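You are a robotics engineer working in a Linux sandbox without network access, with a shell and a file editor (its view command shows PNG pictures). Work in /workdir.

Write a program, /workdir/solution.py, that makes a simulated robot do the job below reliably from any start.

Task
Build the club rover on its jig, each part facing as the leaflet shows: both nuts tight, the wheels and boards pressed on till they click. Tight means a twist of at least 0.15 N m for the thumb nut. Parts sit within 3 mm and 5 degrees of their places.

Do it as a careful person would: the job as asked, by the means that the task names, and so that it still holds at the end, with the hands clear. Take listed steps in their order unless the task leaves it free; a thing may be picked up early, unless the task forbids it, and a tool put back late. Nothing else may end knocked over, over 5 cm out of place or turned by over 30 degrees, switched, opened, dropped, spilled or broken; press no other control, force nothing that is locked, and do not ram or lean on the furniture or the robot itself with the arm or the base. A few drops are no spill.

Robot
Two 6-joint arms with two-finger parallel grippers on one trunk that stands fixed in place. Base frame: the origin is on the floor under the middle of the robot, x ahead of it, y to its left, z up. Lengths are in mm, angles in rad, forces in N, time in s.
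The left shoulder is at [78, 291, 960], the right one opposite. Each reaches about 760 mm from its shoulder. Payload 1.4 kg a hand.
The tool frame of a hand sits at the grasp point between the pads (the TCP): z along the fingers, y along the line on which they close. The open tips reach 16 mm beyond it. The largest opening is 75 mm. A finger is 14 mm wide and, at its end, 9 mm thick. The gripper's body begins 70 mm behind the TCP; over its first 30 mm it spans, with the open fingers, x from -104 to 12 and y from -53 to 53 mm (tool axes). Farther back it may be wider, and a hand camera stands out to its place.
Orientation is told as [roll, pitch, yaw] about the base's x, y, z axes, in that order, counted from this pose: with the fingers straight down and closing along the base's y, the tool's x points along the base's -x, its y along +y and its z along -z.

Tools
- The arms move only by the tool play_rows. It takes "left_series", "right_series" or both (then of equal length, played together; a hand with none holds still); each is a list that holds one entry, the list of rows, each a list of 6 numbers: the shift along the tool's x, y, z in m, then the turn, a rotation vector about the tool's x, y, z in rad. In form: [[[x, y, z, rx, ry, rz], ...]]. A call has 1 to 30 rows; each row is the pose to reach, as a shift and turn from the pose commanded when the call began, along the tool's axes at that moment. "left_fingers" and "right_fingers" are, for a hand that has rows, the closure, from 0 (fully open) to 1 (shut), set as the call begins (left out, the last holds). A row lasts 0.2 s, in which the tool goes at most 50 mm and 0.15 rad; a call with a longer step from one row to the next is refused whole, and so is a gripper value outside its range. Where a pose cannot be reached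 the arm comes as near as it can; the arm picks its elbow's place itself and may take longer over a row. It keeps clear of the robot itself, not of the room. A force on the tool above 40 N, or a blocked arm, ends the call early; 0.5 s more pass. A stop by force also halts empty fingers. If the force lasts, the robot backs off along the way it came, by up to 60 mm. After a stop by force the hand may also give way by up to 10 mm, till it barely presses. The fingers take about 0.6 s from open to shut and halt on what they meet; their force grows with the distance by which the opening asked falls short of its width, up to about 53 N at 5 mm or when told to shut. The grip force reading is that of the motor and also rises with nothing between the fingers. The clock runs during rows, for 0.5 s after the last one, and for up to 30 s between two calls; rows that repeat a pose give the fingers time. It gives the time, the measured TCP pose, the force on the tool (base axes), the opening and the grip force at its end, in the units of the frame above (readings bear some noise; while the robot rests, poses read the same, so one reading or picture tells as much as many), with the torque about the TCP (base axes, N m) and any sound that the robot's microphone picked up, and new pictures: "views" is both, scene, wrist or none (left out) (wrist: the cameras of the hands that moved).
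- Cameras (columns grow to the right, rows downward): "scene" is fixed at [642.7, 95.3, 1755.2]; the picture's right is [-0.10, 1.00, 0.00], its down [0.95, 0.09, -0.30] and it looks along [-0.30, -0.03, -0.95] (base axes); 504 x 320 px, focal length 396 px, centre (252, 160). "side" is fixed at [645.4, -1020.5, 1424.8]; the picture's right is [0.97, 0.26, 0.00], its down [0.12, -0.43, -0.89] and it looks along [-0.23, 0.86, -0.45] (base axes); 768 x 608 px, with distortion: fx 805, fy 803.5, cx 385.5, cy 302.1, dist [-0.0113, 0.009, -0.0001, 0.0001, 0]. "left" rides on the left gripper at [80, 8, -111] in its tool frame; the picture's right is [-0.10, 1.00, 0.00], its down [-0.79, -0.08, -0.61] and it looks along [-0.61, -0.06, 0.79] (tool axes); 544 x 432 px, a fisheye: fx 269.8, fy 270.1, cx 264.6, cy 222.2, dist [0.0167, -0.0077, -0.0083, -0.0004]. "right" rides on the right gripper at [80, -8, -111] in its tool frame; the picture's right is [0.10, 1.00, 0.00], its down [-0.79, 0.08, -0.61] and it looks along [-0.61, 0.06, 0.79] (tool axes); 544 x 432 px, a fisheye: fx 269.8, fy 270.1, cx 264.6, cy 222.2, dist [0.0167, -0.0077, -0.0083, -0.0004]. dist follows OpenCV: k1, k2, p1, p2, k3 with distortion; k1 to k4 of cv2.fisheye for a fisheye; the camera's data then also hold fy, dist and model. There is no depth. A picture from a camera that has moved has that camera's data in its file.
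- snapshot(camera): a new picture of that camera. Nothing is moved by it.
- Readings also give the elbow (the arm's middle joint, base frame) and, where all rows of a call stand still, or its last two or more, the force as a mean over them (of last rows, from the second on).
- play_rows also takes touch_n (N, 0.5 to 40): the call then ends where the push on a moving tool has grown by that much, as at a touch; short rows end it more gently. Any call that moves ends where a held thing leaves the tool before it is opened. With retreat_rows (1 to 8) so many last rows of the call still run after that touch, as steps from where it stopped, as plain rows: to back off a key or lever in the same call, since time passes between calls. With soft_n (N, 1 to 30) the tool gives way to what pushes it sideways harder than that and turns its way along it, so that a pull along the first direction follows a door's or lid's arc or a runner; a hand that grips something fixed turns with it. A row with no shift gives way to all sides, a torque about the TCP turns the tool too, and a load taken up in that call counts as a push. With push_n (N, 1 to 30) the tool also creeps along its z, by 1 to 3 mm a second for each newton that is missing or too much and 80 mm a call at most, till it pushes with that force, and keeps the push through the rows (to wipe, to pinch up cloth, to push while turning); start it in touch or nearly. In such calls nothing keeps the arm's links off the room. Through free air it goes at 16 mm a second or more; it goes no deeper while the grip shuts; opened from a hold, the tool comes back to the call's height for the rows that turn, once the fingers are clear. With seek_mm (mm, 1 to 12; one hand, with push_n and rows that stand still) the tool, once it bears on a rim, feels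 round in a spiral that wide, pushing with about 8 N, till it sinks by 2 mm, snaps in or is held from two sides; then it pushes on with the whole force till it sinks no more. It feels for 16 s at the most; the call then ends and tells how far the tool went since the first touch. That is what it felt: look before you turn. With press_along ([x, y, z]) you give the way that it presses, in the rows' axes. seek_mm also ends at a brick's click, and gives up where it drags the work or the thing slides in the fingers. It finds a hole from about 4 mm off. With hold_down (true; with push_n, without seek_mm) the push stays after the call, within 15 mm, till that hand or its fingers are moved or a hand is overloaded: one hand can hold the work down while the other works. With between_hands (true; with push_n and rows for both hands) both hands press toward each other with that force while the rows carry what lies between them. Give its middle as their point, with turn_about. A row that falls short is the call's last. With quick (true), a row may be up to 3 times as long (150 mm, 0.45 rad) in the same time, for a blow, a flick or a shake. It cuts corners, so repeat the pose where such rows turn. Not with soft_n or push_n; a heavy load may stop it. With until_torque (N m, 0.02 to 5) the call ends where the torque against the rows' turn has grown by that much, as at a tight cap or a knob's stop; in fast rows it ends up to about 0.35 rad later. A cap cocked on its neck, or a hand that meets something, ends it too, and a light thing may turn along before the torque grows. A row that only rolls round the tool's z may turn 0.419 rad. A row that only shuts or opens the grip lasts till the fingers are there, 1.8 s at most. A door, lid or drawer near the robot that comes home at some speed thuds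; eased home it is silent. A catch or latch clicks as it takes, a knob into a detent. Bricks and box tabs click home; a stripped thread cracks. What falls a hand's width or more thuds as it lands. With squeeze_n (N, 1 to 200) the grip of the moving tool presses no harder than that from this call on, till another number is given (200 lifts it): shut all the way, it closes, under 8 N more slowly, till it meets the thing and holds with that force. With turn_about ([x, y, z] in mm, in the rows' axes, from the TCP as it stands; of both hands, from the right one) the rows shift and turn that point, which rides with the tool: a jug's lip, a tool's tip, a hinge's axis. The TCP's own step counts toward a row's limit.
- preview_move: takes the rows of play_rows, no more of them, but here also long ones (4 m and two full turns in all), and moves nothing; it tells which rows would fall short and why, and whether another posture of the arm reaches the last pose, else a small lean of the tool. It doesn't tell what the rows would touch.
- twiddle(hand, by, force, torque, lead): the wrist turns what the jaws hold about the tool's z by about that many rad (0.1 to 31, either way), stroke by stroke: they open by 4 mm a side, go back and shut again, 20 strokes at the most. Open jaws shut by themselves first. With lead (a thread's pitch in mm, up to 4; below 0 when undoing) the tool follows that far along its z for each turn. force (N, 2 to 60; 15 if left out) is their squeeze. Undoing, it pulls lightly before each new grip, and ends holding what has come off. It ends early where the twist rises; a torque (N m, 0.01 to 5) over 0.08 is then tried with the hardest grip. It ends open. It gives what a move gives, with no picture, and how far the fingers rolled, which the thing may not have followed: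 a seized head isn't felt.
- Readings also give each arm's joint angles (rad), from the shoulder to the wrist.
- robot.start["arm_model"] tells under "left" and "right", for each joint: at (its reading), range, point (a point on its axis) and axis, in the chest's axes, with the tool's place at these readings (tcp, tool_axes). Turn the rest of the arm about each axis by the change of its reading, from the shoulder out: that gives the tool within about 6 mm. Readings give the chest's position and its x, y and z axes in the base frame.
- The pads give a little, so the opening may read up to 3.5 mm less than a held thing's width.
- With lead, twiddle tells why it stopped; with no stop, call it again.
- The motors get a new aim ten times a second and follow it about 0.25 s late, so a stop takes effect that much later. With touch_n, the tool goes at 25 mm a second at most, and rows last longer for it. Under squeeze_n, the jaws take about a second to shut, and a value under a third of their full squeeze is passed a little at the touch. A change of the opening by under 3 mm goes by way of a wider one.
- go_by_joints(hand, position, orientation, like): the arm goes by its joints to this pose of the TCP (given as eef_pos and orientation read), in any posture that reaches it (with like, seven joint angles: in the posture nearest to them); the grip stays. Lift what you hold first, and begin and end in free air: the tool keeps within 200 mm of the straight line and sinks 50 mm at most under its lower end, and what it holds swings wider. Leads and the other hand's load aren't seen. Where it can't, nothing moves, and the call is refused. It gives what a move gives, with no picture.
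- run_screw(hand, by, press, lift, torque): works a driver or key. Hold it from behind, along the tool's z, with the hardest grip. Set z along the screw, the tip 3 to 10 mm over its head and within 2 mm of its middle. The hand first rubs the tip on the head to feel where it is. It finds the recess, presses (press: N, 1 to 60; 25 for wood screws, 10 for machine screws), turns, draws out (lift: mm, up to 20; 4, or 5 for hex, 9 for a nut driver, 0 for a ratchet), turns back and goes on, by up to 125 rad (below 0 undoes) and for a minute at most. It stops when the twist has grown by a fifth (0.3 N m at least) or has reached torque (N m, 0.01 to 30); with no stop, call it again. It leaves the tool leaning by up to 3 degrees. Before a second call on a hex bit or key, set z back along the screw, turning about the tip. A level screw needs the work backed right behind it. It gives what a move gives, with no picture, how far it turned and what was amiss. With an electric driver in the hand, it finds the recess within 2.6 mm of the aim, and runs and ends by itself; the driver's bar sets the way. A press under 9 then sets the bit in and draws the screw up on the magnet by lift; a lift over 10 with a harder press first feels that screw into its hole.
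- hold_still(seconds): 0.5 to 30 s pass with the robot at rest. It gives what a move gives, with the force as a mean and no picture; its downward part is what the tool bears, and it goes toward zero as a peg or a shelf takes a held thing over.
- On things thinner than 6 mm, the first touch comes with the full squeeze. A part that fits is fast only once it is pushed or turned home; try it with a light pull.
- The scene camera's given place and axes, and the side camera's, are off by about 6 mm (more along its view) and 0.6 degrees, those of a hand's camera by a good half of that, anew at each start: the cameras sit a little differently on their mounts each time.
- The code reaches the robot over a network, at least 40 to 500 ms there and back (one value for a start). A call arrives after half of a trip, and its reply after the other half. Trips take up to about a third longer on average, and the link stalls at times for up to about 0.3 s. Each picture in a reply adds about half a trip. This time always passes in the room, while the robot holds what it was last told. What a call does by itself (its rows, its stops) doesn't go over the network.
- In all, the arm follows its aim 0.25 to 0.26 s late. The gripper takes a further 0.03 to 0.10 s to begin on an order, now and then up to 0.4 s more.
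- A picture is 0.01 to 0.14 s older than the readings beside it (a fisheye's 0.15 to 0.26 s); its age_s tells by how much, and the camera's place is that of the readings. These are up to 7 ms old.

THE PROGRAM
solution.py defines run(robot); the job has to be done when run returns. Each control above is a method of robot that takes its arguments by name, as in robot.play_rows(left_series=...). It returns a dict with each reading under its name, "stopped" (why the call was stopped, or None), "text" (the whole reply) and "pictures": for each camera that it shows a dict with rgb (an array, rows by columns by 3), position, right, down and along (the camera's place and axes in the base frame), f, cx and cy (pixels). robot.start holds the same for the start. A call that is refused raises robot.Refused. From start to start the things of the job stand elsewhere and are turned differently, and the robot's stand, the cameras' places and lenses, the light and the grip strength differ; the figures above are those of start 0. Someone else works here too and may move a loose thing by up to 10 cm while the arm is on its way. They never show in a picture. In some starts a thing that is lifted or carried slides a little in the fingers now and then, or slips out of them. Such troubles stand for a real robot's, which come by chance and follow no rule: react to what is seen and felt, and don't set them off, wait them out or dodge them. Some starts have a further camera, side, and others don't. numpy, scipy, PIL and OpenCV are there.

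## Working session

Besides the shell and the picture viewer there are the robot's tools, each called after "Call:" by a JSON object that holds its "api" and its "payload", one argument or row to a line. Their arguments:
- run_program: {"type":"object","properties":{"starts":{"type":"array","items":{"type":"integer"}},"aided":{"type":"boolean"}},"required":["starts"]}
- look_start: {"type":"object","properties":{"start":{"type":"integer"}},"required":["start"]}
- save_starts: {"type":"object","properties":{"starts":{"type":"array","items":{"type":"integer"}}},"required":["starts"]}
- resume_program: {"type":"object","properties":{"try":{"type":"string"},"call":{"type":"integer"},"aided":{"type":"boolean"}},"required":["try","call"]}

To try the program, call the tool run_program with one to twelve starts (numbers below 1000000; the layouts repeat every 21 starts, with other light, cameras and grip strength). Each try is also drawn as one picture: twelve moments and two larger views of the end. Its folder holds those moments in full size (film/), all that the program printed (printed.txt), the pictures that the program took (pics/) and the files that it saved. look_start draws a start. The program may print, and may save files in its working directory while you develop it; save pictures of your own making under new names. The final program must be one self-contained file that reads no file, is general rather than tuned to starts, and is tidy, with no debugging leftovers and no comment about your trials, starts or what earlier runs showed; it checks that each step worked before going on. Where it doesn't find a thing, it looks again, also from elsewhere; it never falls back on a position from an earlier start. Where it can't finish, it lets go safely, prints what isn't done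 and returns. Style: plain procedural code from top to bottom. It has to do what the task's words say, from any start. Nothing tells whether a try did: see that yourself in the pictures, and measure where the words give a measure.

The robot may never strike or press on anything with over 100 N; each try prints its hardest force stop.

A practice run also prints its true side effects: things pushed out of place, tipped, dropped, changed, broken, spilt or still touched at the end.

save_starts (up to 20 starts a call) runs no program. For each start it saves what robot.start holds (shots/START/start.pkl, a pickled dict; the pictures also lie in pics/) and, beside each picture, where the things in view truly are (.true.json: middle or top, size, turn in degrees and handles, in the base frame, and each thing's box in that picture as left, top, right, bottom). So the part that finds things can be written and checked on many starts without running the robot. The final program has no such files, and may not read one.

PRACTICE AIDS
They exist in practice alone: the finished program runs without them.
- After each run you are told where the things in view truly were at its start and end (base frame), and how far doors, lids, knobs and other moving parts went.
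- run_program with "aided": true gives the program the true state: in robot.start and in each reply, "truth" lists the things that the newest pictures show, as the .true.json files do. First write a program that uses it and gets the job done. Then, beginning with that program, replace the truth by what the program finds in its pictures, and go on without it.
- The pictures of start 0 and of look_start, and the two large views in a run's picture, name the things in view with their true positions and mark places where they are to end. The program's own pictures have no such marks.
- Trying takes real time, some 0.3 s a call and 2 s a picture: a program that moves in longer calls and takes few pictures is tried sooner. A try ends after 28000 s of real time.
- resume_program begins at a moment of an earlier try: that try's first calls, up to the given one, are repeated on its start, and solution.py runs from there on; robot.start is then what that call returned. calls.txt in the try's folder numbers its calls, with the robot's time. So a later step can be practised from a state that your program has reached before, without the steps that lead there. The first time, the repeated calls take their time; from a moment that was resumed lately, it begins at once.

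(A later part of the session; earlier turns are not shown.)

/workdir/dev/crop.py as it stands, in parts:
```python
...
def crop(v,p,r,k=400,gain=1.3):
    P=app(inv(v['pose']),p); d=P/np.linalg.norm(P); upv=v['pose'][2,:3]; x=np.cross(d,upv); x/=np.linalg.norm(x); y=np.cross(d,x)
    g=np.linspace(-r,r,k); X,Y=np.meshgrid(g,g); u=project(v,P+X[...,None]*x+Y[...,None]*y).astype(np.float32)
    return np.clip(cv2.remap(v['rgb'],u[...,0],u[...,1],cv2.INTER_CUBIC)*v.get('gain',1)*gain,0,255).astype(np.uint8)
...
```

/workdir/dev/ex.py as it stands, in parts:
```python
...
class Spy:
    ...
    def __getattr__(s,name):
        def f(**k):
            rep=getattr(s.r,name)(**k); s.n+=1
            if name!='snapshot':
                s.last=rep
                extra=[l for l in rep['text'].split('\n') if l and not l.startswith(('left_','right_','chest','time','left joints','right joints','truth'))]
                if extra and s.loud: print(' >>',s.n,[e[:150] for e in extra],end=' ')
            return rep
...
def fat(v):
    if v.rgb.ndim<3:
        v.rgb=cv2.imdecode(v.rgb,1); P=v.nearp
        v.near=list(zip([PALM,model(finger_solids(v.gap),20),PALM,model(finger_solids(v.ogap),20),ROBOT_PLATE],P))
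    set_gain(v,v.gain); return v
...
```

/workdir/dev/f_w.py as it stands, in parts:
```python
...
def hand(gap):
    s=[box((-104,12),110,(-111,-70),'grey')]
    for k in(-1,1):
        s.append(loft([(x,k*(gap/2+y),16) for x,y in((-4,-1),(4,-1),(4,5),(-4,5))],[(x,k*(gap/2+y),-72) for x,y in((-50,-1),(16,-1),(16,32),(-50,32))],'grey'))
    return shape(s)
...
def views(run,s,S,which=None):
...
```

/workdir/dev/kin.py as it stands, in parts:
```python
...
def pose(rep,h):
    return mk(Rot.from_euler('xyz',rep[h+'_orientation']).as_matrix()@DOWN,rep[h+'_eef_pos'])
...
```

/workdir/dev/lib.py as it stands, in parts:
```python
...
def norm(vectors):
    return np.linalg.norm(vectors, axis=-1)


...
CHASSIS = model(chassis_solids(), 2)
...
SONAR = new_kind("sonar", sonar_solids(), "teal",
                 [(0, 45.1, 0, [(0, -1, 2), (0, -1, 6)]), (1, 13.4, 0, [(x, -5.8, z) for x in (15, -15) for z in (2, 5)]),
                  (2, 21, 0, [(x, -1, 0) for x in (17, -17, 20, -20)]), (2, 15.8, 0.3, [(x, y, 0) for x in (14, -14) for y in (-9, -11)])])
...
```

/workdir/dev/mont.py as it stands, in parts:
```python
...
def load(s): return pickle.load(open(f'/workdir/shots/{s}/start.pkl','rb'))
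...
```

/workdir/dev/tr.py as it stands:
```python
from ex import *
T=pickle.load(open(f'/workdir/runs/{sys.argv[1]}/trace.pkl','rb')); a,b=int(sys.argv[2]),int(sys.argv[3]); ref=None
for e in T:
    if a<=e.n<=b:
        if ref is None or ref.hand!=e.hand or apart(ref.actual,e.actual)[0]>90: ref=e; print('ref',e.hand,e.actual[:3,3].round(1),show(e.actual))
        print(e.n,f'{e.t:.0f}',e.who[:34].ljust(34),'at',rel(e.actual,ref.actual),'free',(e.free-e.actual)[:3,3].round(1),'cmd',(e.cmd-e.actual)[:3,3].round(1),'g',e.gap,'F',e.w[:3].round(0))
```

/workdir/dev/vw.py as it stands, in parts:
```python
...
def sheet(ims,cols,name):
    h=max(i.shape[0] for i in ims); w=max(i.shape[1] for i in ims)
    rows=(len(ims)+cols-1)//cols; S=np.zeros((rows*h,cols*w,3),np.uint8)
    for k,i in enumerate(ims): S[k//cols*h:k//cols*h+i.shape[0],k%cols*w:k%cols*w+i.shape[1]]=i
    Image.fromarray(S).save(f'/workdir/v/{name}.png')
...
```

Call:
{"api": "run_program", "payload": {
  "starts": [12,20]
}}

```text
start 12: the program ran to its end; ended at 1402 s after 722 calls; force stops 0; side effects: none; picture: runs/036_start12/film.png
truly, at the start (base frame, mm): battery holder middle [517.0, 147.0, 760.0], turned 92.0 degrees; gear motor middle [451.0, 86.0, 761.0], turned 83.0 degrees; gear motor middle [451.0, -227.0, 761.0], turned 94.0 degrees; motor clamp middle [446.0, 190.0, 762.0], turned -90.0 degrees; thumb nut middle [349.0, 78.0, 748.0], turned -1.0 degrees; thumb nut middle [514.0, 66.0, 757.0], turned -159.0 degrees; drive wheel middle [590.0, 90.0, 778.0], turned 180.0 degrees; drive wheel middle [589.0, -230.0, 778.0], turned 0.0 degrees; controller board middle [658.0, -332.0, 762.0], turned 147.0 degrees; line sensor middle [377.0, -408.0, 762.0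], turned 125.0 degrees; sonar module middle [403.0, -208.0, 758.0], turned 75.0 degrees; rover chassis middle [525.0, -70.0, 787.0], turned -90.0 degrees; green work board middle [516.0, -70.0, 757.0], turned -90.0 degrees; black banana plug middle [620.0, 438.0, 746.0], turned 112.0 degrees; yellow banana plug middle [620.0, 414.0, 746.0], turned 91.0 degrees; black banana plug middle [620.0, 478.0, 746.0], turned 91.0 degrees
truly, at the end (base frame, mm): battery holder middle [517.0, 147.0, 760.0], turned 92.0 degrees; gear motor middle [451.0, 86.0, 761.0], turned 84.0 degrees; gear motor middle [451.0, -227.0, 761.0], turned 96.0 degrees; motor clamp middle [446.0, 190.0, 762.0], turned -90.0 degrees; thumb nut middle [350.0, 78.0, 747.0], turned -1.0 degrees; thumb nut middle [514.0, 66.0, 757.0], turned -159.0 degrees; drive wheel middle [590.0, 89.0, 778.0], turned 180.0 degrees; drive wheel middle [590.0, -231.0, 778.0], turned 0.0 degrees; controller board middle [506.0, -70.0, 789.0], turned -90.0 degrees; line sensor middle [378.0, -408.0, 762.0], turned 125.0 degrees; sonar module middle [463.0, -70.0, 792.0], turned -90.0 degrees; rover chassis middle [526.0, -70.0, 787.0], turned -90.0 degrees; green work board middle [516.0, -70.0, 757.0], turned -90.0 degrees; rover leaflet middle [794.0, -36.0, 873.0], turned -92.0 degrees; red banana plug middle [620.0, 310.0, 746.0], turned 94.0 degrees; red banana plug middle [620.0, 350.0, 746.0], turned 117.0 degrees
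truly, parts that move: brown mailer front wall turns from 90 (shut) to 0 (open) degrees: 0 at the start, 0 to 0 on the way, 0 at the end; brown mailer right front ear turns from 90 (shut) to 0 (open) degrees: -0 at the start, -0 to -0 on the way, -0 at the end; brown mailer left front ear turns from 90 (shut) to 0 (open) degrees: -0 at the start, -0 to -0 on the way, -0 at the end
-0.2  5.4]  [ 0.7 -0.1  5.2]  [-1.  -1.   5.3]  [ 1.8 -0.   5.4]  [1.3 0.2 4.9]  [-1.6 -1.3  5.6]  [1.9 0.2 5.8]  [1.5 0.5 4.9]  [-1.5 -0.7  5.8]  False
 grip 0.45 319 [-0.1  0.1  0.1  0.3  0.  -0.1]
  hover [-0.  -0.3  9.4 -0.1  0.   0.3]  [-0.5 -0.1  4.9]  [0.8 0.5 5.1]  [0.7 0.3 5. ]  [-1.5 -1.3  4.7]  [0.4 0.1 5.1]  [0.8 0.3 4.7]  [-1.7 -0.7  5. ]  [1.  0.4 4.9]  [0.2 0.9 5.3]  [-2.  -0.9  5. ]  [1.  0.1 4.9]  [1.3 1.2 4.5]  [-2.  -0.4  4.7]  False
 grip 0.44 321 [-0.2 -0.1  0.2  0.6 -1.5  0. ]
  hover [ 0.2 -0.   9.6  0.2  0.3 -0.1]  [-0.3 -0.9  4. ]  [0.6 0.4 4.4]  [ 0.7 -0.1  4.7]  [-0.9 -0.8  4.2]  [ 0.6 -0.6  4.7]  [0.9 0.5 3.8]  [-1.4 -1.3  4.4]  [1.5 0.4 4.3]  [0.4 0.  3.9]  [-1.9 -1.   4.4]  [ 1.5 -0.3  4.4]  [1.4 0.6 3.8]  [-1.7 -0.6  4. ]  False
 grip 0.43 288 [ 0.3 -0.1 -0.7  0.1  1.6 -0.3]
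  hover [ 0.9 -0.8  7.4 -0.5 -0.  -0.1]  [-0.  -0.9  5.5]  [ 0.3 -0.1  6.5]  [ 0.7 -0.1  5.9]  [-2.7  1.3  7.8]  [-1.  -0.4  5.9]  [0.4 0.3 6.1]  [-2.5 -1.   5.9]  [ 0.9 -0.   5.4]  [-0.8  0.9  6.5]  [-3.  -1.3  5.6]  [ 0.5 -0.3  5.7]  [1.7 5.3 7.1]  [-3.8  0.4  6.5]  False
the sonar does not go in; trying again
 closely sonar [ -2. -61. 851.] [0.59 0.01 0.58]
 closely sonar [  -2. -137.  757.] [0.64 1.5  1.33]
## sonar left 15.8 cY t45@-6 cZ t59@64 8.0 t 1297.2
 refit 0.65 [0.61 0.5 ] [-0. -0.  0. -0.  0.  0.] close [0.  0.2 0.3] gap 14.4 15.8
## over to 13.4 cY t59@-162 cY t20@-179
 grip 0.5 150 [-0.1 -0.   0.3  0.1 -0.3 -0.8]
 offered 0.61 85 [-0.1  0.9  1.1  1.2  0.3 -1.1]
 offered 0.56 84 [ 0.6  0.3  0.7  1.2 -0.3 -1. ]
 close [-0.  -0.6  0.9] gap 11.9 13.4
 grip 0.57 67 [-1.5  0.1  0.5  0.7 -1.3  0.7]
 grip 0.63 60 [ 0.1  0.2  0.  -0.   0.4 -0.3]
 watch 310 0.0 [ 0.9 -0.  -0.5] grip 0.53 192 [ 1.5 -0.7 -0.  -0.2  2.7 -0.8]
  hover [-0.4 -0.1  9.6 -0.   0.2  0.1]  [0.5 0.1 4.7]  [-0.6 -0.1  4.2]  [1.6 0.9 4.4]  [-0.5 -0.2  4.2]  [1.8 0.9 3.8]  [-0.6 -0.3  3.8]  [-0.8 -0.2  4.2]  [2.1 0.7 3.7]  [-0.7  0.5  3.5]  [-1.   0.2  3.9]  [1.8 0.6 4.1]  [0.7 1.4 3.6]  [-2.5  0.7  2.9]  True
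  push 2 [-0.5  1.3  2.2 -0.4 -0.  -0.3] [-0.6  4.3  5.7] []
  push 3.5 [-1.   0.4  1.6 -0.3 -0.1 -0.1] [1.3 0.5 4.6] []
  push 5.5 [-0.5 -0.6  0.5 -0.2 -0.3 -0.1] [ 1.6 -7.5  5.9] []
  push 8 [-0.1 -0.2 -0.7 -0.1 -0.3 -0.1] [-0.1 -1.1  8. ] []
 >> 716 ['heard: snap']   push 11 [ 0.2 -0.4 -3.8 -0.1 -0.6 -0.1] [-0.2  5.8  9.9] ['snap']
 END 0.5 [-1.3  0.4  3.4] chassis [-0.   0.4 -0.2] ['snap']
CKPT 11 722 t 1400.7
DONE [('controll', np.True_), ('sonar', np.True_)] t 1400.7

start 20: the program ran to its end; ended at 333 s after 170 calls; force stops 0; side effects: none; picture: runs/036_start20/film.png
truly, at the start (base frame, mm): battery holder middle [272.0, 105.0, 760.0], turned 123.0 degrees; gear motor middle [363.0, 132.0, 761.0], turned 131.0 degrees; gear motor middle [585.0, -89.0, 761.0], turned 139.0 degrees; motor clamp middle [287.0, 202.0, 762.0], turned -45.0 degrees; thumb nut middle [294.0, 332.0, 757.0], turned -28.0 degrees; thumb nut middle [443.0, 145.0, 757.0], turned 173.0 degrees; drive wheel middle [459.0, 233.0, 778.0], turned -135.0 degrees; drive wheel middle [686.0, 7.0, 778.0], turned 45.0 degrees; controller board middle [769.0, -157.0, 766.0], turned -91.0 degrees; line sensor middle [697.0, -224.0, 762.0], turned -117.0 degrees; sonar module middle [437.0, -2.0, 758.0], turned 169.0 degrees; rover chassis middle [527.0, 74.0, 787.0], turned -45.0 degrees; green work board middle [520.0, 68.0, 757.0], turned -45.0 degrees; red banana plug middle [325.0, 410.0, 746.0], turned 139.0 degrees; red banana plug middle [297.0, 438.0, 746.0], turned 162.0 degrees; yellow banana plug middle [280.0, 455.0, 746.0], turned -50.0 degrees
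truly, at the end (base frame, mm): battery holder middle [272.0, 105.0, 760.0], turned 123.0 degrees; gear motor middle [363.0, 132.0, 761.0], turned 131.0 degrees; gear motor middle [585.0, -89.0, 761.0], turned 139.0 degrees; motor clamp middle [287.0, 202.0, 762.0], turned -45.0 degrees; thumb nut middle [294.0, 332.0, 757.0], turned -28.0 degrees; thumb nut middle [443.0, 145.0, 757.0], turned 173.0 degrees; drive wheel middle [459.0, 233.0, 778.0], turned -135.0 degrees; drive wheel middle [686.0, 7.0, 778.0], turned 45.0 degrees; controller board middle [769.0, -157.0, 766.0], turned -91.0 degrees; line sensor middle [694.0, -225.0, 762.0], turned -118.0 degrees; sonar module middle [483.0, 30.0, 792.0], turned -44.0 degrees; rover chassis middle [527.0, 74.0, 787.0], turned -45.0 degrees; green work board middle [520.0, 68.0, 757.0], turned -45.0 degrees; rover leaflet middle [750.0, 259.0, 873.0], turned -44.0 degrees; red banana plug middle [325.0, 410.0, 746.0], turned 139.0 degrees
0.43 67 [-0.6  0.8  0.2 -0.5 -0.1 -0.6]
 close [-0.3  0.1  0.7] gap 11.9 13.4
 grip 0.39 60 [ 1.  -0.3  0.8 -0.2  0.1  0. ]
 grip 0.48 55 [2.9 0.3 1.2 0.  3.1 0.2]
 watch 180 0.0 [-0.3  0.  -0.9] grip 0.51 173 [-1.1 -1.1 -1.6  0.9 -0.2  1.3]
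  hover [ 0.1 -0.7  9.7  0.1  0.1 -0.4]  [ 1.1 -1.2  4.8]  [0.5 0.6 5.2]  [ 1.9 -1.4  4.9]  [1.2 0.6 4.9]  [ 1.6 -1.6  4.8]  [0.7 1.1 5. ]  [ 1.1 -1.4  4.6]  [2.  0.6 3.9]  [0.3 1.9 4.7]  [-0.4 -1.2  5.7]  [ 2.4 -1.6  4.2]  [0.3 2.1 4.3]  [-0.7 -0.4  5.5]  False
 grip 0.5 188 [ 1.4  0.5  0.8 -0.3  1.4  0.6]
  hover [ 0.3  0.1 10.   0.  -0.1  0.1]  [-0.1 -0.1  3.2]  True
  push 2 [ 0.5  0.6  2.9 -0.2 -0.6 -0. ] [3.7 1.2 0.8] []
  push 3.5 [ 0.6 -1.1  1.7 -0.2 -0.2 -0.1] [-2.9  0.3  5.4] []
  push 5.5 [ 0.3 -1.8  0.6 -0.3 -0.1 -0.1] [1.2 0.4 8.5] []
  push 8 [-1.  -1.8 -1.4 -0.3  0.2  0.2] [-0.2 -0.1  7.7] []
 >> 140 ['stops so far: 1', 'stopped in row 3 (left hand): the arm was blocked; the commanded pose is now the measured one'] the left arm was stopped: stopped in row 3 (left hand): the arm was blocked; the commanded pose is now the measured one; trying again
 >> 141 ['stops so far: 1']  >> 142 ['stops so far: 1']  >> 143 ['stops so far: 1']  >> 144 ['stops so far: 1']  >> 145 ['stops so far: 1']  >> 146 ['stops so far: 1']  >> 147 ['stops so far: 1']  >> 148 ['stops so far: 1']  >> 149 ['stops so far: 1']  >> 151 ['stops so far: 1']  >> 152 ['stops so far: 1']  closely sonar [  1. -65. 793.] [0.57 0.94 2.96]
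## sonar left 45.1 cX t2@-78 cX t0@-113 0.6 t 300.7
 >> 154 ['stops so far: 1']  >> 155 ['stops so far: 1']  refit 0.51 [0.43 1.77] [ 0.2  0.  -0.7 -0.5 -0.1 -0.1] >> 157 ['stops so far: 1']  >> 158 ['stops so far: 1']  >> 159 ['stops so far: 1']  close [ 0.4 -0.4  0.1]  >> 160 ['stops so far: 1'] gap 43.8 45.1
 >> 161 ['stops so far: 1']   push 2 [ 1.1 -0.3  1.3 -0.6 -0.  -0. ] [-0.5  0.3  3.5] []
 >> 162 ['stops so far: 1']   push 3.5 [ 0.9 -1.3  1.  -0.6 -0.1 -0. ] [1.9 0.8 5.6] []
 >> 163 ['stops so far: 1']   push 5.5 [ 0.8 -1.1  0.8 -0.7 -0.2  0.1] [9.6 1.9 6.1] []
 >> 164 ['stops so far: 1']   push 8 [ 0.5 -2.3 -0.5 -0.9 -0.1  0.1] [-3.3 -1.   8.7] []
 >> 165 ['heard: snap', 'stops so far: 1']   push 11 [ 0.4 -2.8 -3.5 -0.8  0.   0.1] [ 7.7  1.4 10.6] ['snap']
 >> 166 ['stops so far: 1']  >> 167 ['stops so far: 1']  >> 168 ['stops so far: 1']  >> 169 ['stops so far: 1']  END 0.44 [-1.6  0.3  1.8] chassis [-0.2  0.3  0.2] ['snap']
CKPT 11 170 t 332.6
DONE [('controll', False), ('sonar', np.True_)] t 332.6
```

```bash
cd /workdir/dev; sed -i "s/'time','left joints'/'time','stops so far','left joints'/" ex.py; cd /workdir/runs; cut -c1-190 036_start12/printed.txt | head -64; echo ======; head -c 2300 036_start20/printed.txt
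```

```text
CKPT 0 30 t 62.0
## controller right 52.0 cX t30@59 cY t30@180 2.0 t 62.0
 refit 0.51 [0.43 1.38] [-0.2 -0.1 -0.  -4.3 -2.1 -2.2]a pose is out of the right arm's reach; trying again
 closely controller [263. 133. 762.] [0.46 1.14 5.31]
## controller right 52.0 cX t33@52 cY t35@180 2.8 t 105.3
 refit 0.5 [0.59 1.23] [-0.  -0.   0.1  0.  -0.1 -0.1] close [-0.1  0.9  0.8] gap 50.7 52.0
 grip 0.56 221 [-2.5  0.3  0.5 -1.1 -2.3  2.2]
 watch 310 0.0 [ 0.7  0.4 -0.5] grip 0.54 440 [-0.8 -1.4  0.9 -0.3  0.3 -0.2]
  hover [ 1.4 -0.3  5.  -0.1  0.1 -0. ]  [ 0.  -0.3  1.6]  [-0.2  0.1  0.1]  True
 >> 57 ['heard: snap']   push 2 [-0.1 -0.2 -1.4  0.  -0.5  0.2] [0.7 0.3 1.6] ['snap']
 END 0.56 [0.4 0.2 0.9] chassis [ 0.1  0.  -0. ] ['snap']
CKPT 9 63 t 151.2
## sonar right 21.0 cY t5@-15 cY t32@-158 7.9 t 151.2
 refit 0.56 [0.62 3.25] [ 0.1  0.2 -0.2 -0.  -0.   0.2] close [-0.4 -1.   0.4] gap 19.5 21.0
## over to 13.4 cZ t68@62 cY t45@-0
 grip 0.61 191 [ 1.2  0.2  1.  -0.2 -1.3 -0.2]
 offered 0.51 110 [ 2.9  3.2 -1.2 -0.1  1.7  0.3]
 offered 0.43 134 [ 0.1 -0.5 -0.6 -0.7  0.6 -1.9]
 close [-0.3  0.2  0.7] gap 11.8 13.4
 grip 0.48 86 [-1.3 -0.1 -0.6  0.4 -0.8 -0.3]
 grip 0.5 83 [ 1.  -0.  -1.3 -0.1  0.6 -0.6]
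 watch 220 0.1 [-0.3  0.2 -0.9] grip 0.51 214 [ 2.   0.4 -4.1 -0.4  1.4  1.1]
  hover [-0.2 -0.   9.6  0.2 -0.  -0. ]  [0.5 0.2 5.3]  [0.2 0.6 5.2]  [ 2.4 -1.4  5.1]  [0.3 0.6 4.8]  [ 1.7 -1.2  5.2]  [0.6 0.6 4.8]  [0.8 0.2 5.3]  [ 2.9 -1.5  4.6]  [0.2 1.  4.9]  [ 0. 
 grip 0.48 224 [ 1.2 -0.3 -0.8 -0.2  0.6 -0.3]
  hover [-0.6  0.1  9.  -0.2  0.   0.1]  [0.5 1.  5.2]  [0.7 1.1 5.5]  [1.2 0.7 5.4]  [-0.9  2.5  5.2]  [1.5 0.7 5.4]  [-0.8  2.7  5.3]  [1.1 0.8 5.4]  [ 4.3 -0.2  5.3]  [1.  2.  5.3]  [-0.1
 grip 0.45 223 [ 0.1  0.1  0.3 -0.8 -0.9 -0.2]
  hover [ 0.4  0.4 10.3  0.1 -0.1  0.1]  [-0.8  0.2  4.5]  [ 0.3 -0.4  4.7]  [ 1.  -0.8  4.9]  [-1.2  0.8  5.1]  [ 1.4 -1.2  4.9]  [-0.7  0.7  4.7]  [ 0.7 -0.7  4.9]  [ 1.6 -1.1  4.4]  [-1. 
 grip 0.48 217 [-0.3 -0.3  0.1  0.5  0.6  0.8]
  hover [-0.1  0.3  6.1 -0.  -0.2  0. ]  [-1.1  0.7  5.8]  [ 0.7 -0.7  5.3]  [ 0.8 -0.8  4.9]  [-0.8  0.7  5.5]  [ 1.6 -1.4  5.3]  [-0.8  0.5  4.9]  [-0.  -0.3  5.3]  [ 1.4 -1.3  4.7]  [-1.1
 grip 0.5 222 [ 0.1  0.  -0.  -0.1 -0.2  0. ]
  hover [-0.3  0.1 11.2  0.1 -0.1 -0. ]  [-0.3 -0.2  4.4]  [ 0.5 -0.6  4.2]  [ 1.2 -0.4  4.1]  [-0.6  1.2  4.3]  [ 1.8 -1.1  4.4]  [-0.4  1.1  4.1]  [ 1.  -0.6  4.3]  [ 2.3 -0.9  4. ]  [-0.1
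the sonar does not go in; trying again
 closely sonar [-15. -66. 827.] [ 0.16 -0.64  0.  ]
 closely sonar [ -59. -125.  757.] [0.64 1.79 1.77]
## sonar right 15.8 cX t50@100 cZ t73@167 7.2 t 441.7
 refit 0.63 [0.53 0.32] [ 0.1 -0.1 -0.  -0.   0.   0.1] close [ 1.1 -0.3  0.2] gap 14.2 15.8
## over to 13.4 cY t57@-1 cY t55@-0
 grip 0.48 75 [-0.   0.2 -3.6  0.2  3.8 -0.1]
 offered 0.54 88 [-1.4  1.2 -1.  -1.5  0.2  1.7]
 offered 0.59 83 [-1.4  0.3 -0.1 -1.4  0.4  1.4]
 close [ 0.  -0.2  0.4] gap 11.5 13.4
 grip 0.62 59 [-0.6  0.  -1.  -0.8  0.8 -0.2]
 grip 0.56 58 [ 0.3 -0.  -0.6  0.1  0.4 -0. ]
 watch 180 0.1 [-0.3  0.2 -0.9] grip 0.56 200 [ 0.7  0.1 -1.2 -0.1  0.2  0.9]
  hover [-0.2 -0.1  7.7  0.1 -0.  -0.1]  [ 0.8 -0.7  4.8]  [-0.3  0.5  4.8]  [ 1.2 -0.5  4.9]  [-1.   1.1  4.9]  [ 1.2 -0.6  4.4]  [0.3 0.7 4.5]  [ 0.6 -0.   4.7]  [ 1.7 -0.2  4.6]  [-1.   2
 grip 0.53 200 [ 0.3 -0.3 -0.7  0.3 -1.   0. ]
  hover [ 0.4 -0.1  8.9 -0.1 -0.1 -0.2]  [-0.9  2.4  4.9]  [1.5 0.7 5.7]  [1.5 0.7 5.6]  [-0.5  2.2  5.6]  [1.8 0.5 5.8]  [-1.   2.7  5.5]  [1.4 0.4 5.6]  [ 4.4 -0.1  5.6]  [1.1 2.1 5.4]  [0
 grip 0.54 198 [ 0.3 -0.  -0.1  0.2  0.2  0.1]
  hover [-0.2  0.9  9.4  0.1  0.   0.1]  [-0.7  0.1  4.9]  [ 0.7 -0.8  4.8]  [ 0.9 -0.6  4.6]  [-1.3  1.1  5.3]  [ 1.  -0.8  5. ]  [-0.8  1.   4.5]  [ 0.2 -0.1  4.8]  [ 1.  -0.6  4.5]  [-1.6
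 grip 0.47 224 [-0.1  0.1  0.1 -0.  -0.2 -0.5]
  hover [ 0.5  0.3  9.5 -0.   0.2 -0. ]  [-0.2  0.1  5.3]  [ 1.1 -0.4  5. ]  [ 0.8 -0.1  5. ]  [-1.2  1.3  5.3]  [ 0.9 -0.5  5.5]  [-0.7  1.1  4.7]  [ 0.5 -0.   5.1]  [ 1.6 -0.5  4.8]  [-1. 
 grip 0.5 199 [ 0.   0.1 -0.1 -0.2  0.  -0. ]
  hover [-0.1 -0.7  9.   0.1 -0.1 -0.2]  [-0.2 -0.3  5.5]  [ 0.3 -0.2  5.2]  [ 0.7 -0.5  5.2]  [-1.6  1.7  5.5]  [ 0.8 -0.2  5.2]  [-1.3  2.   4.6]  [ 0.5 -0.1  5.2]  [ 1.2 -0.2  5.1]  [-1.2
the sonar does not go in; trying again
 closely sonar [-16. -65. 827.] [ 0.22 -0.21  0.  ]
 closely sonar [ -75. -120.  757.] [0.63 1.51 1.45]
## sonar right 15.8 cY t26@54 cZ t53@154 7.2 t 712.4
 refit 0.65 [0.74 2.45] [ 0.3 -0.1 -0.2 -0.   0.   0. ] close [-1.1 -0.1  0.5] gap 13.6 15.8
## over to 13.4 cZ t68@10 cY t60@-0
 grip 0.69 283 [ 2.8  1.3  1.5 -1.2  1.3  5.8]
 offered 0.6 78 [ 1.4  0.2 -0.7 -0.7 -0.1 -0.3]
 offered 0.53 79 [ 0.7  0.4  0.2 -0.5 -0.3 -0.4]
 close [0.2 0.4 0.7] gap 11.4 13.4
 grip 0.52 64 [-0.3 -0.4  0.3  0.   0.5 -0.1]
======
CKPT 0 32 t 58.8
 closely controller [335.   7. 766.] [0.45 0.41 3.7 ]
## controller right 46.0 cX t55@54 LOOSE 4.2 t 94.8
 refit 0.47 [ 0.45 -0.07] [ 0.3  0.3 -0.2 -0.  -0.2  0.4]the controller is not where it was; trying again
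 closely controller [335.   7. 766.] [0.44 0.77 6.16]
## controller right 46.0 cX t55@53 LOOSE 4.6 t 110.9
 refit 0.44 [ 0.45 -0.07] [-0.   0.  -0.  -0.  -0.1  0.1]the controller is not where it was; trying again
 closely controller [336.   8. 766.] [0.44 0.65 6.38]
## controller right 46.0 cX t55@53 LOOSE 4.9 t 125.7
 refit 0.43 [ 0.4  -0.08] [ 0.1  0.1 -0.1  0.1  0.1  0.3]the controller is not where it was; trying again
 closely controller [336.   8. 766.] [0.45 0.7  5.08]
## controller right 46.0 cX t55@53 LOOSE 5.0 t 140.6
 refit 0.44 [ 0.47 -0.02] [ 0.1  0.1 -0.1  0.1 -0.   0.2]the controller is not where it was; trying again
 closely controller [336.   7. 766.] [0.44 0.73 6.24]
## controller right 46.0 cX t55@53 LOOSE 4.9 t 155.7
 refit 0.43 [0.41 0.01] [-0.1 -0.1  0.1 -0.   0.1  0. ]the controller is not where it was; trying again
GAVE UP the controller could not be built in
CKPT 9 84 t 168.5
## sonar right 21.0 cY t50@34 cX t59@148 6.5 t 168.5
 refit 0.56 [0.52 0.36] [-0.3 -0.2  0.2  0.  -0.  -0.2] close [ 0.7 -0.1 -1.3] gap 19.4 21.0
## over to 13.4 cZ t73@-33 cY t60@0
 grip 0.44 51 [-3.6 -0.1 -0.5 -0.1 -3.9  0.1]
 offered 0.39 92 [ 1.1 -3.1 -2.5  0.1  1.  -0.8]
 offered 0.43 67 [-0.6  0.8  0.2 -0.5 -0.1 -0.6]
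 close [-0.3  0.1  0.7] gap 11.9 13.4
 grip 0.39 60 [ 1.  -0.3  0.8 -0.2  0.1  0. ]
 grip 0.48 55 [2.9 0.3 1.2 0.  3.1 0.2]
 watch 180 0.0 [-0.3  0.  -0.9] grip 0.51 173 [-1.1 -1.1 -1.6  0.9 -0.2  1.3]
  hover [ 0.1 -0.7  9.7  0.1  0.1 -0.4]  [ 1.1 -1.2  4.8]  [0.5 0.6 5.2]  [ 1.9 -1.4  4.9]  [1.2 0.6 4.9]  [ 1.6 -1.6  4.8]  [0.7 1.1 5. ]  [ 1.1 -1.4  4.6]  [2.  0.6 3.9]  [0.3 1.9 4.7]  [-0.4 -1.2  5.7]  [ 2.4 -1.6  4.2]  [0.3 2.1 4.3]  [-0.7 -0.4  5.5]  False
 grip 0.5 188 [ 1.4  0.5  0.8 -0.3  1.4  0.6]
  hover [ 0.3  0.1 10.   0.  -0.1  0.1]  [-0.1 -0.1  3.2]  True
  push 2 [ 0.5  0.6  2.9 -0.2 -0.6 -0. ] [3.7 1.2 0.8] []
  push 3.5 [ 0.6 -1.1  1.7 -0.2 -0.2 -0.1] [-2.9  0.3  5.4] []
  push 5.5 [ 0.3 -1.8  0.6 -0.3 -0.1 -0.1] [1.2 0.4 8.5] []
  push 8 [-1.  -1.8 -1.4 -0.3  0.2  0.2] [-0.2 -0.1  7.7] []
 >> 140 ['stops
```

```bash
cd /workdir/dev; export OMP_NUM_THREADS=1 OPENBLAS_NUM_THREADS=1; cat > t18.py <<'EOF'
from ex import *
run=sys.argv[1]; V=pickle.load(open(f'/workdir/runs/{run}/views.pkl','rb')); ims=[]
L=[(i,v) for i,v in enumerate(V) if v.parts[10][1] is not None and norm(v.parts[10][1][:3,3]-(0,-59,803))<12]
print([(v.call,v.hand[0]) for i,v in L])
for i,v in L:
    if v.call in eval(sys.argv[2]):
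        fat(v); T=V[min(i+1,len(V)-1)].parts[10][1]; T=T if norm(T[:3,3]-v.parts[10][1][:3,3])<5 else v.parts[10][1]
        ims.append(lab(crop(v,(0,-59,795),34,375,[(SONAR.shape,T),(CHASSIS,v.chassis)]),f'{v.call} {v.hand} {v.score:.2f} {norm(v.pose[:3,3]-T[:3,3]):.0f}'))
sheet(ims[:12],4,'a')
EOF
python3 t18.py 036_start12 "(87,89,108,109,127,128,236,237,698,700,721,722)"
```

```text
[(88, 'l'), (90, 'r'), (108, 'l'), (109, 'r'), (127, 'l'), (128, 'r'), (146, 'l'), (147, 'r'), (167, 'l'), (168, 'r'), (238, 'l'), (240, 'r'), (260, 'l'), (261, 'r'), (279, 'l'), (280, 'r'), (300, 'l'), (301, 'r'), (320, 'l'), (321, 'r'), (389, 'l'), (391, 'r'), (410, 'l'), (411, 'r'), (431, 'l'), (432, 'r'), (449, 'l'), (450, 'r'), (470, 'l'), (471, 'r'), (544, 'r'), (546, 'l'), (566, 'r'), (567, 'l'), (586, 'r'), (587, 'l'), (606, 'r'), (607, 'l'), (625, 'r'), (626, 'l'), (695, 'r'), (721, 'r'), (722, 'l')]
```

```bash
cd /workdir/dev; export OMP_NUM_THREADS=1 OPENBLAS_NUM_THREADS=1; python3 t18.py 036_start12 "(108,109,260,261,410,411,566,567,695,721,722)" >/dev/null; python3 tr.py 036_start12 91 106;  python3 tr.py 036_start12 56 61; python3 tr.py 036_start12 712 720
```

```text
ref left [-19.  -65.  817.2] cY t46@0
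91 228 creep<hover<feel_in                at [0. 0. 0. 0. 0. 0.] free [ 0.1 -0.3 -1.5] cmd [-0.5 -0.8 -3.7] g 11.7 F [3. 5. 2.]
92 230 creep<hover<feel_in                at [-0.1 -0.3 -0.9 -0.   0.1  0. ] free [ 0.2  0.  -0.6] cmd [-0.4 -0.6 -3.5] g 11.7 F [0. 0. 1.]
93 232 press<feel_in<put_in               at [ 0.6 -0.1 -5.3 -0.5 -0.1  0.3] free [ -5.7  -4.7 -11.5] cmd [ -6.2  -5.5 -14.7] g 11.7 F [-1. -2.  4.]
94 234 press<feel_in<put_in               at [ 0.2  0.3 -5.4 -0.4 -0.4  0.3] free [-6.4 -4.7 -9.7] cmd [ -6.9  -5.3 -12.9] g 11.7 F [-1. -3.  3.]
95 236 press<feel_in<put_in               at [ 2.4 -1.7 -5.5 -0.5 -0.4  0.2] free [-3.2 -3.5 -9.6] cmd [ -3.7  -4.2 -12.8] g 11.7 F [-2. -2.  3.]
96 237 press<feel_in<put_in               at [ 0.3  0.3 -5.8 -0.5 -0.4  0.4] free [-6.4 -2.9 -9.3] cmd [ -6.9  -3.6 -12.5] g 11.7 F [-1. -4.  3.]
97 239 press<feel_in<put_in               at [ 1.7 -1.5 -5.5 -0.2 -0.6  0.2] free [-5.6 -5.8 -9.6] cmd [ -6.1  -6.5 -12.7] g 11.7 F [1. 4. 3.]
98 240 press<feel_in<put_in               at [ 0.7  0.4 -5.7 -0.9 -0.1  0.4] free [-5.6 -1.2 -9.4] cmd [ -6.1  -1.9 -12.6] g 11.7 F [-2. -5.  3.]
99 242 press<feel_in<put_in               at [ 0.8 -0.1 -5.4 -0.2 -0.7  0.4] free [-8.3 -6.2 -9.7] cmd [ -8.8  -6.9 -12.8] g 11.7 F [2. 4. 3.]
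100 244 press<feel_in<put_in               at [ 3.  -1.8 -5.9 -1.  -0.3  0.6] free [-0.6 -3.1 -9.2] cmd [ -1.1  -3.8 -12.4] g 11.7 F [-6. -9.  3.]
101 246 press<feel_in<put_in               at [ 0.2  0.9 -5.7 -1.  -0.3  0.2] free [-7.3  0.2 -9.4] cmd [ -7.8  -0.5 -12.6] g 11.7 F [-1. -3.  2.]
102 247 press<feel_in<put_in               at [-0.1 -0.4 -5.6  0.4 -1.3  0.1] free [-10.1  -7.6  -9.5] cmd [-10.5  -8.3 -12.6] g 11.7 F [4. 5. 0.]
103 249 press<feel_in<put_in               at [ 2.3 -2.8 -5.9  0.1 -0.9  0.3] free [-2.9 -7.7 -9.2] cmd [ -3.5  -8.4 -12.3] g 11.7 F [-2. -2.  2.]
104 250 press<feel_in<put_in               at [ 0.3  1.1 -5.9 -1.5 -0.1  0.1] free [-4.3  1.1 -9.2] cmd [ -4.8   0.5 -12.4] g 11.7 F [-2. -6.  4.]
105 252 press<feel_in<put_in               at [-0.4  0.7 -5.6 -0.4 -1.3 -0.5] free [-10.7  -3.1  -9.5] cmd [-11.2  -3.8 -12.6] g 11.7 F [4. 4. 1.]
106 254 press<feel_in<put_in               at [ 2.  -2.4 -6.1  0.4 -1.4 -0.5] free [-8.  -8.9 -9.1] cmd [ -8.5  -9.7 -12.2] g 11.7 F [2. 7. 1.]
ref right [  9.1 -21.9 802.1] cY t33@178
56 143 press<feel_in<put_in               at [0. 0. 0. 0. 0. 0.] free [ 1.8 -1.7 -4.6] cmd [ 0.3 -1.3 -2.2] g 50.7 F [ 1. -3. -0.]
57 145 press<push_home<put_in             at [ 0.1 -0.3 -1.6  0.2  0.1  0.1] free [ 3.9 -5.1 -8.8] cmd [ 2.4 -4.5 -6.5] g 50.7 F [1. 0. 2.]
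58 146 relax<put_in<move_part             at [-0.3 -0.3 -0.6  0.2  0.2  0.2] free [ 0.4 -0.  -1. ] cmd [-1.1  0.5  1.5] g 50.7 F [ 1. -3. -1.]
59 148 stay<release<put_in                at [-1.7  4.8  1.3  1.7  0.4  0.2] free [ 1.8 -5.1 -2.8] cmd [ 0.3 -4.6 -0.4] g 75.0 F [-1.  4. -1.]
60 149 creep<release<put_in               at [ 4.1 -1.6  7.4  0.4 -0.3  0.4] free [2.1 1.  2. ] cmd [0.6 1.5 4.5] g 75.1 F [-2.  2. -1.]
61 151 creep<release<put_in               at [18.1 -1.6 26.9  0.5 -0.5  0.5] free [0.5 0.5 1.9] cmd [0.  1.3 5.2] g 75.1 F [-0.  1. -0.]
ref right [ 18.  -63.3 817.2] cY t19@-180
712 1388 press<push_home<put_in             at [0. 0. 0. 0. 0. 0.] free [  3.4  -5.3 -10.6] cmd [  3.6  -5.7 -12.9] g 11.8 F [-1.  4.  6.]
713 1389 press<push_home<put_in             at [-0.5 -0.8 -0.6  0.1 -0.1  0.2] free [  8.7  -7.6 -16.1] cmd [  8.9  -8.  -18.4] g 11.8 F [1. 1. 5.]
714 1391 press<push_home<put_in             at [-0.1 -1.9 -1.7  0.2 -0.3  0.2] free [ 12.7 -11.9 -22.9] cmd [ 12.9 -12.4 -25.2] g 11.8 F [ 2. -7.  6.]
715 1392 press<push_home<put_in             at [ 0.3 -1.5 -2.9  0.3 -0.3  0.2] free [ 18.6 -19.3 -31.1] cmd [ 18.9 -19.8 -33.4] g 11.8 F [-0. -1.  8.]
716 1394 press<push_home<put_in             at [ 0.5 -1.7 -5.8  0.3 -0.6  0.2] free [ 26.1 -26.7 -39.1] cmd [ 26.4 -27.2 -41.3] g 11.8 F [-0.  6. 10.]
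717 1395 relax<put_in<move_part             at [-1.3 -0.9 -3.4  0.5  0.2  0.2] free [ 1.7 -0.8 -2.4] cmd [ 1.9 -1.1 -4.8] g 11.8 F [ 2. -4.  2.]
718 1397 stay<release<put_in                at [-0.8 -0.7 -3.2  0.5  0.2  0.2] free [ 1.2 -1.  -2.6] cmd [ 1.4 -1.3 -5. ] g 35.7 F [-0.  2. -0.]
719 1399 creep<release<put_in               at [ 3.2 -2.6  1.  -0.3 -0.4 -0.1] free [-0.6  1.6  7. ] cmd [-0.4  1.3  4.6] g 35.7 F [-0. -6. -3.]
720 1401 creep<release<put_in               at [ 9.5 -1.7 25.8  0.1 -0.  -0.2] free [0.5 0.6 3.9] cmd [0.4 1.  4.7] g 35.7 F [-1.  0. -2.]
```

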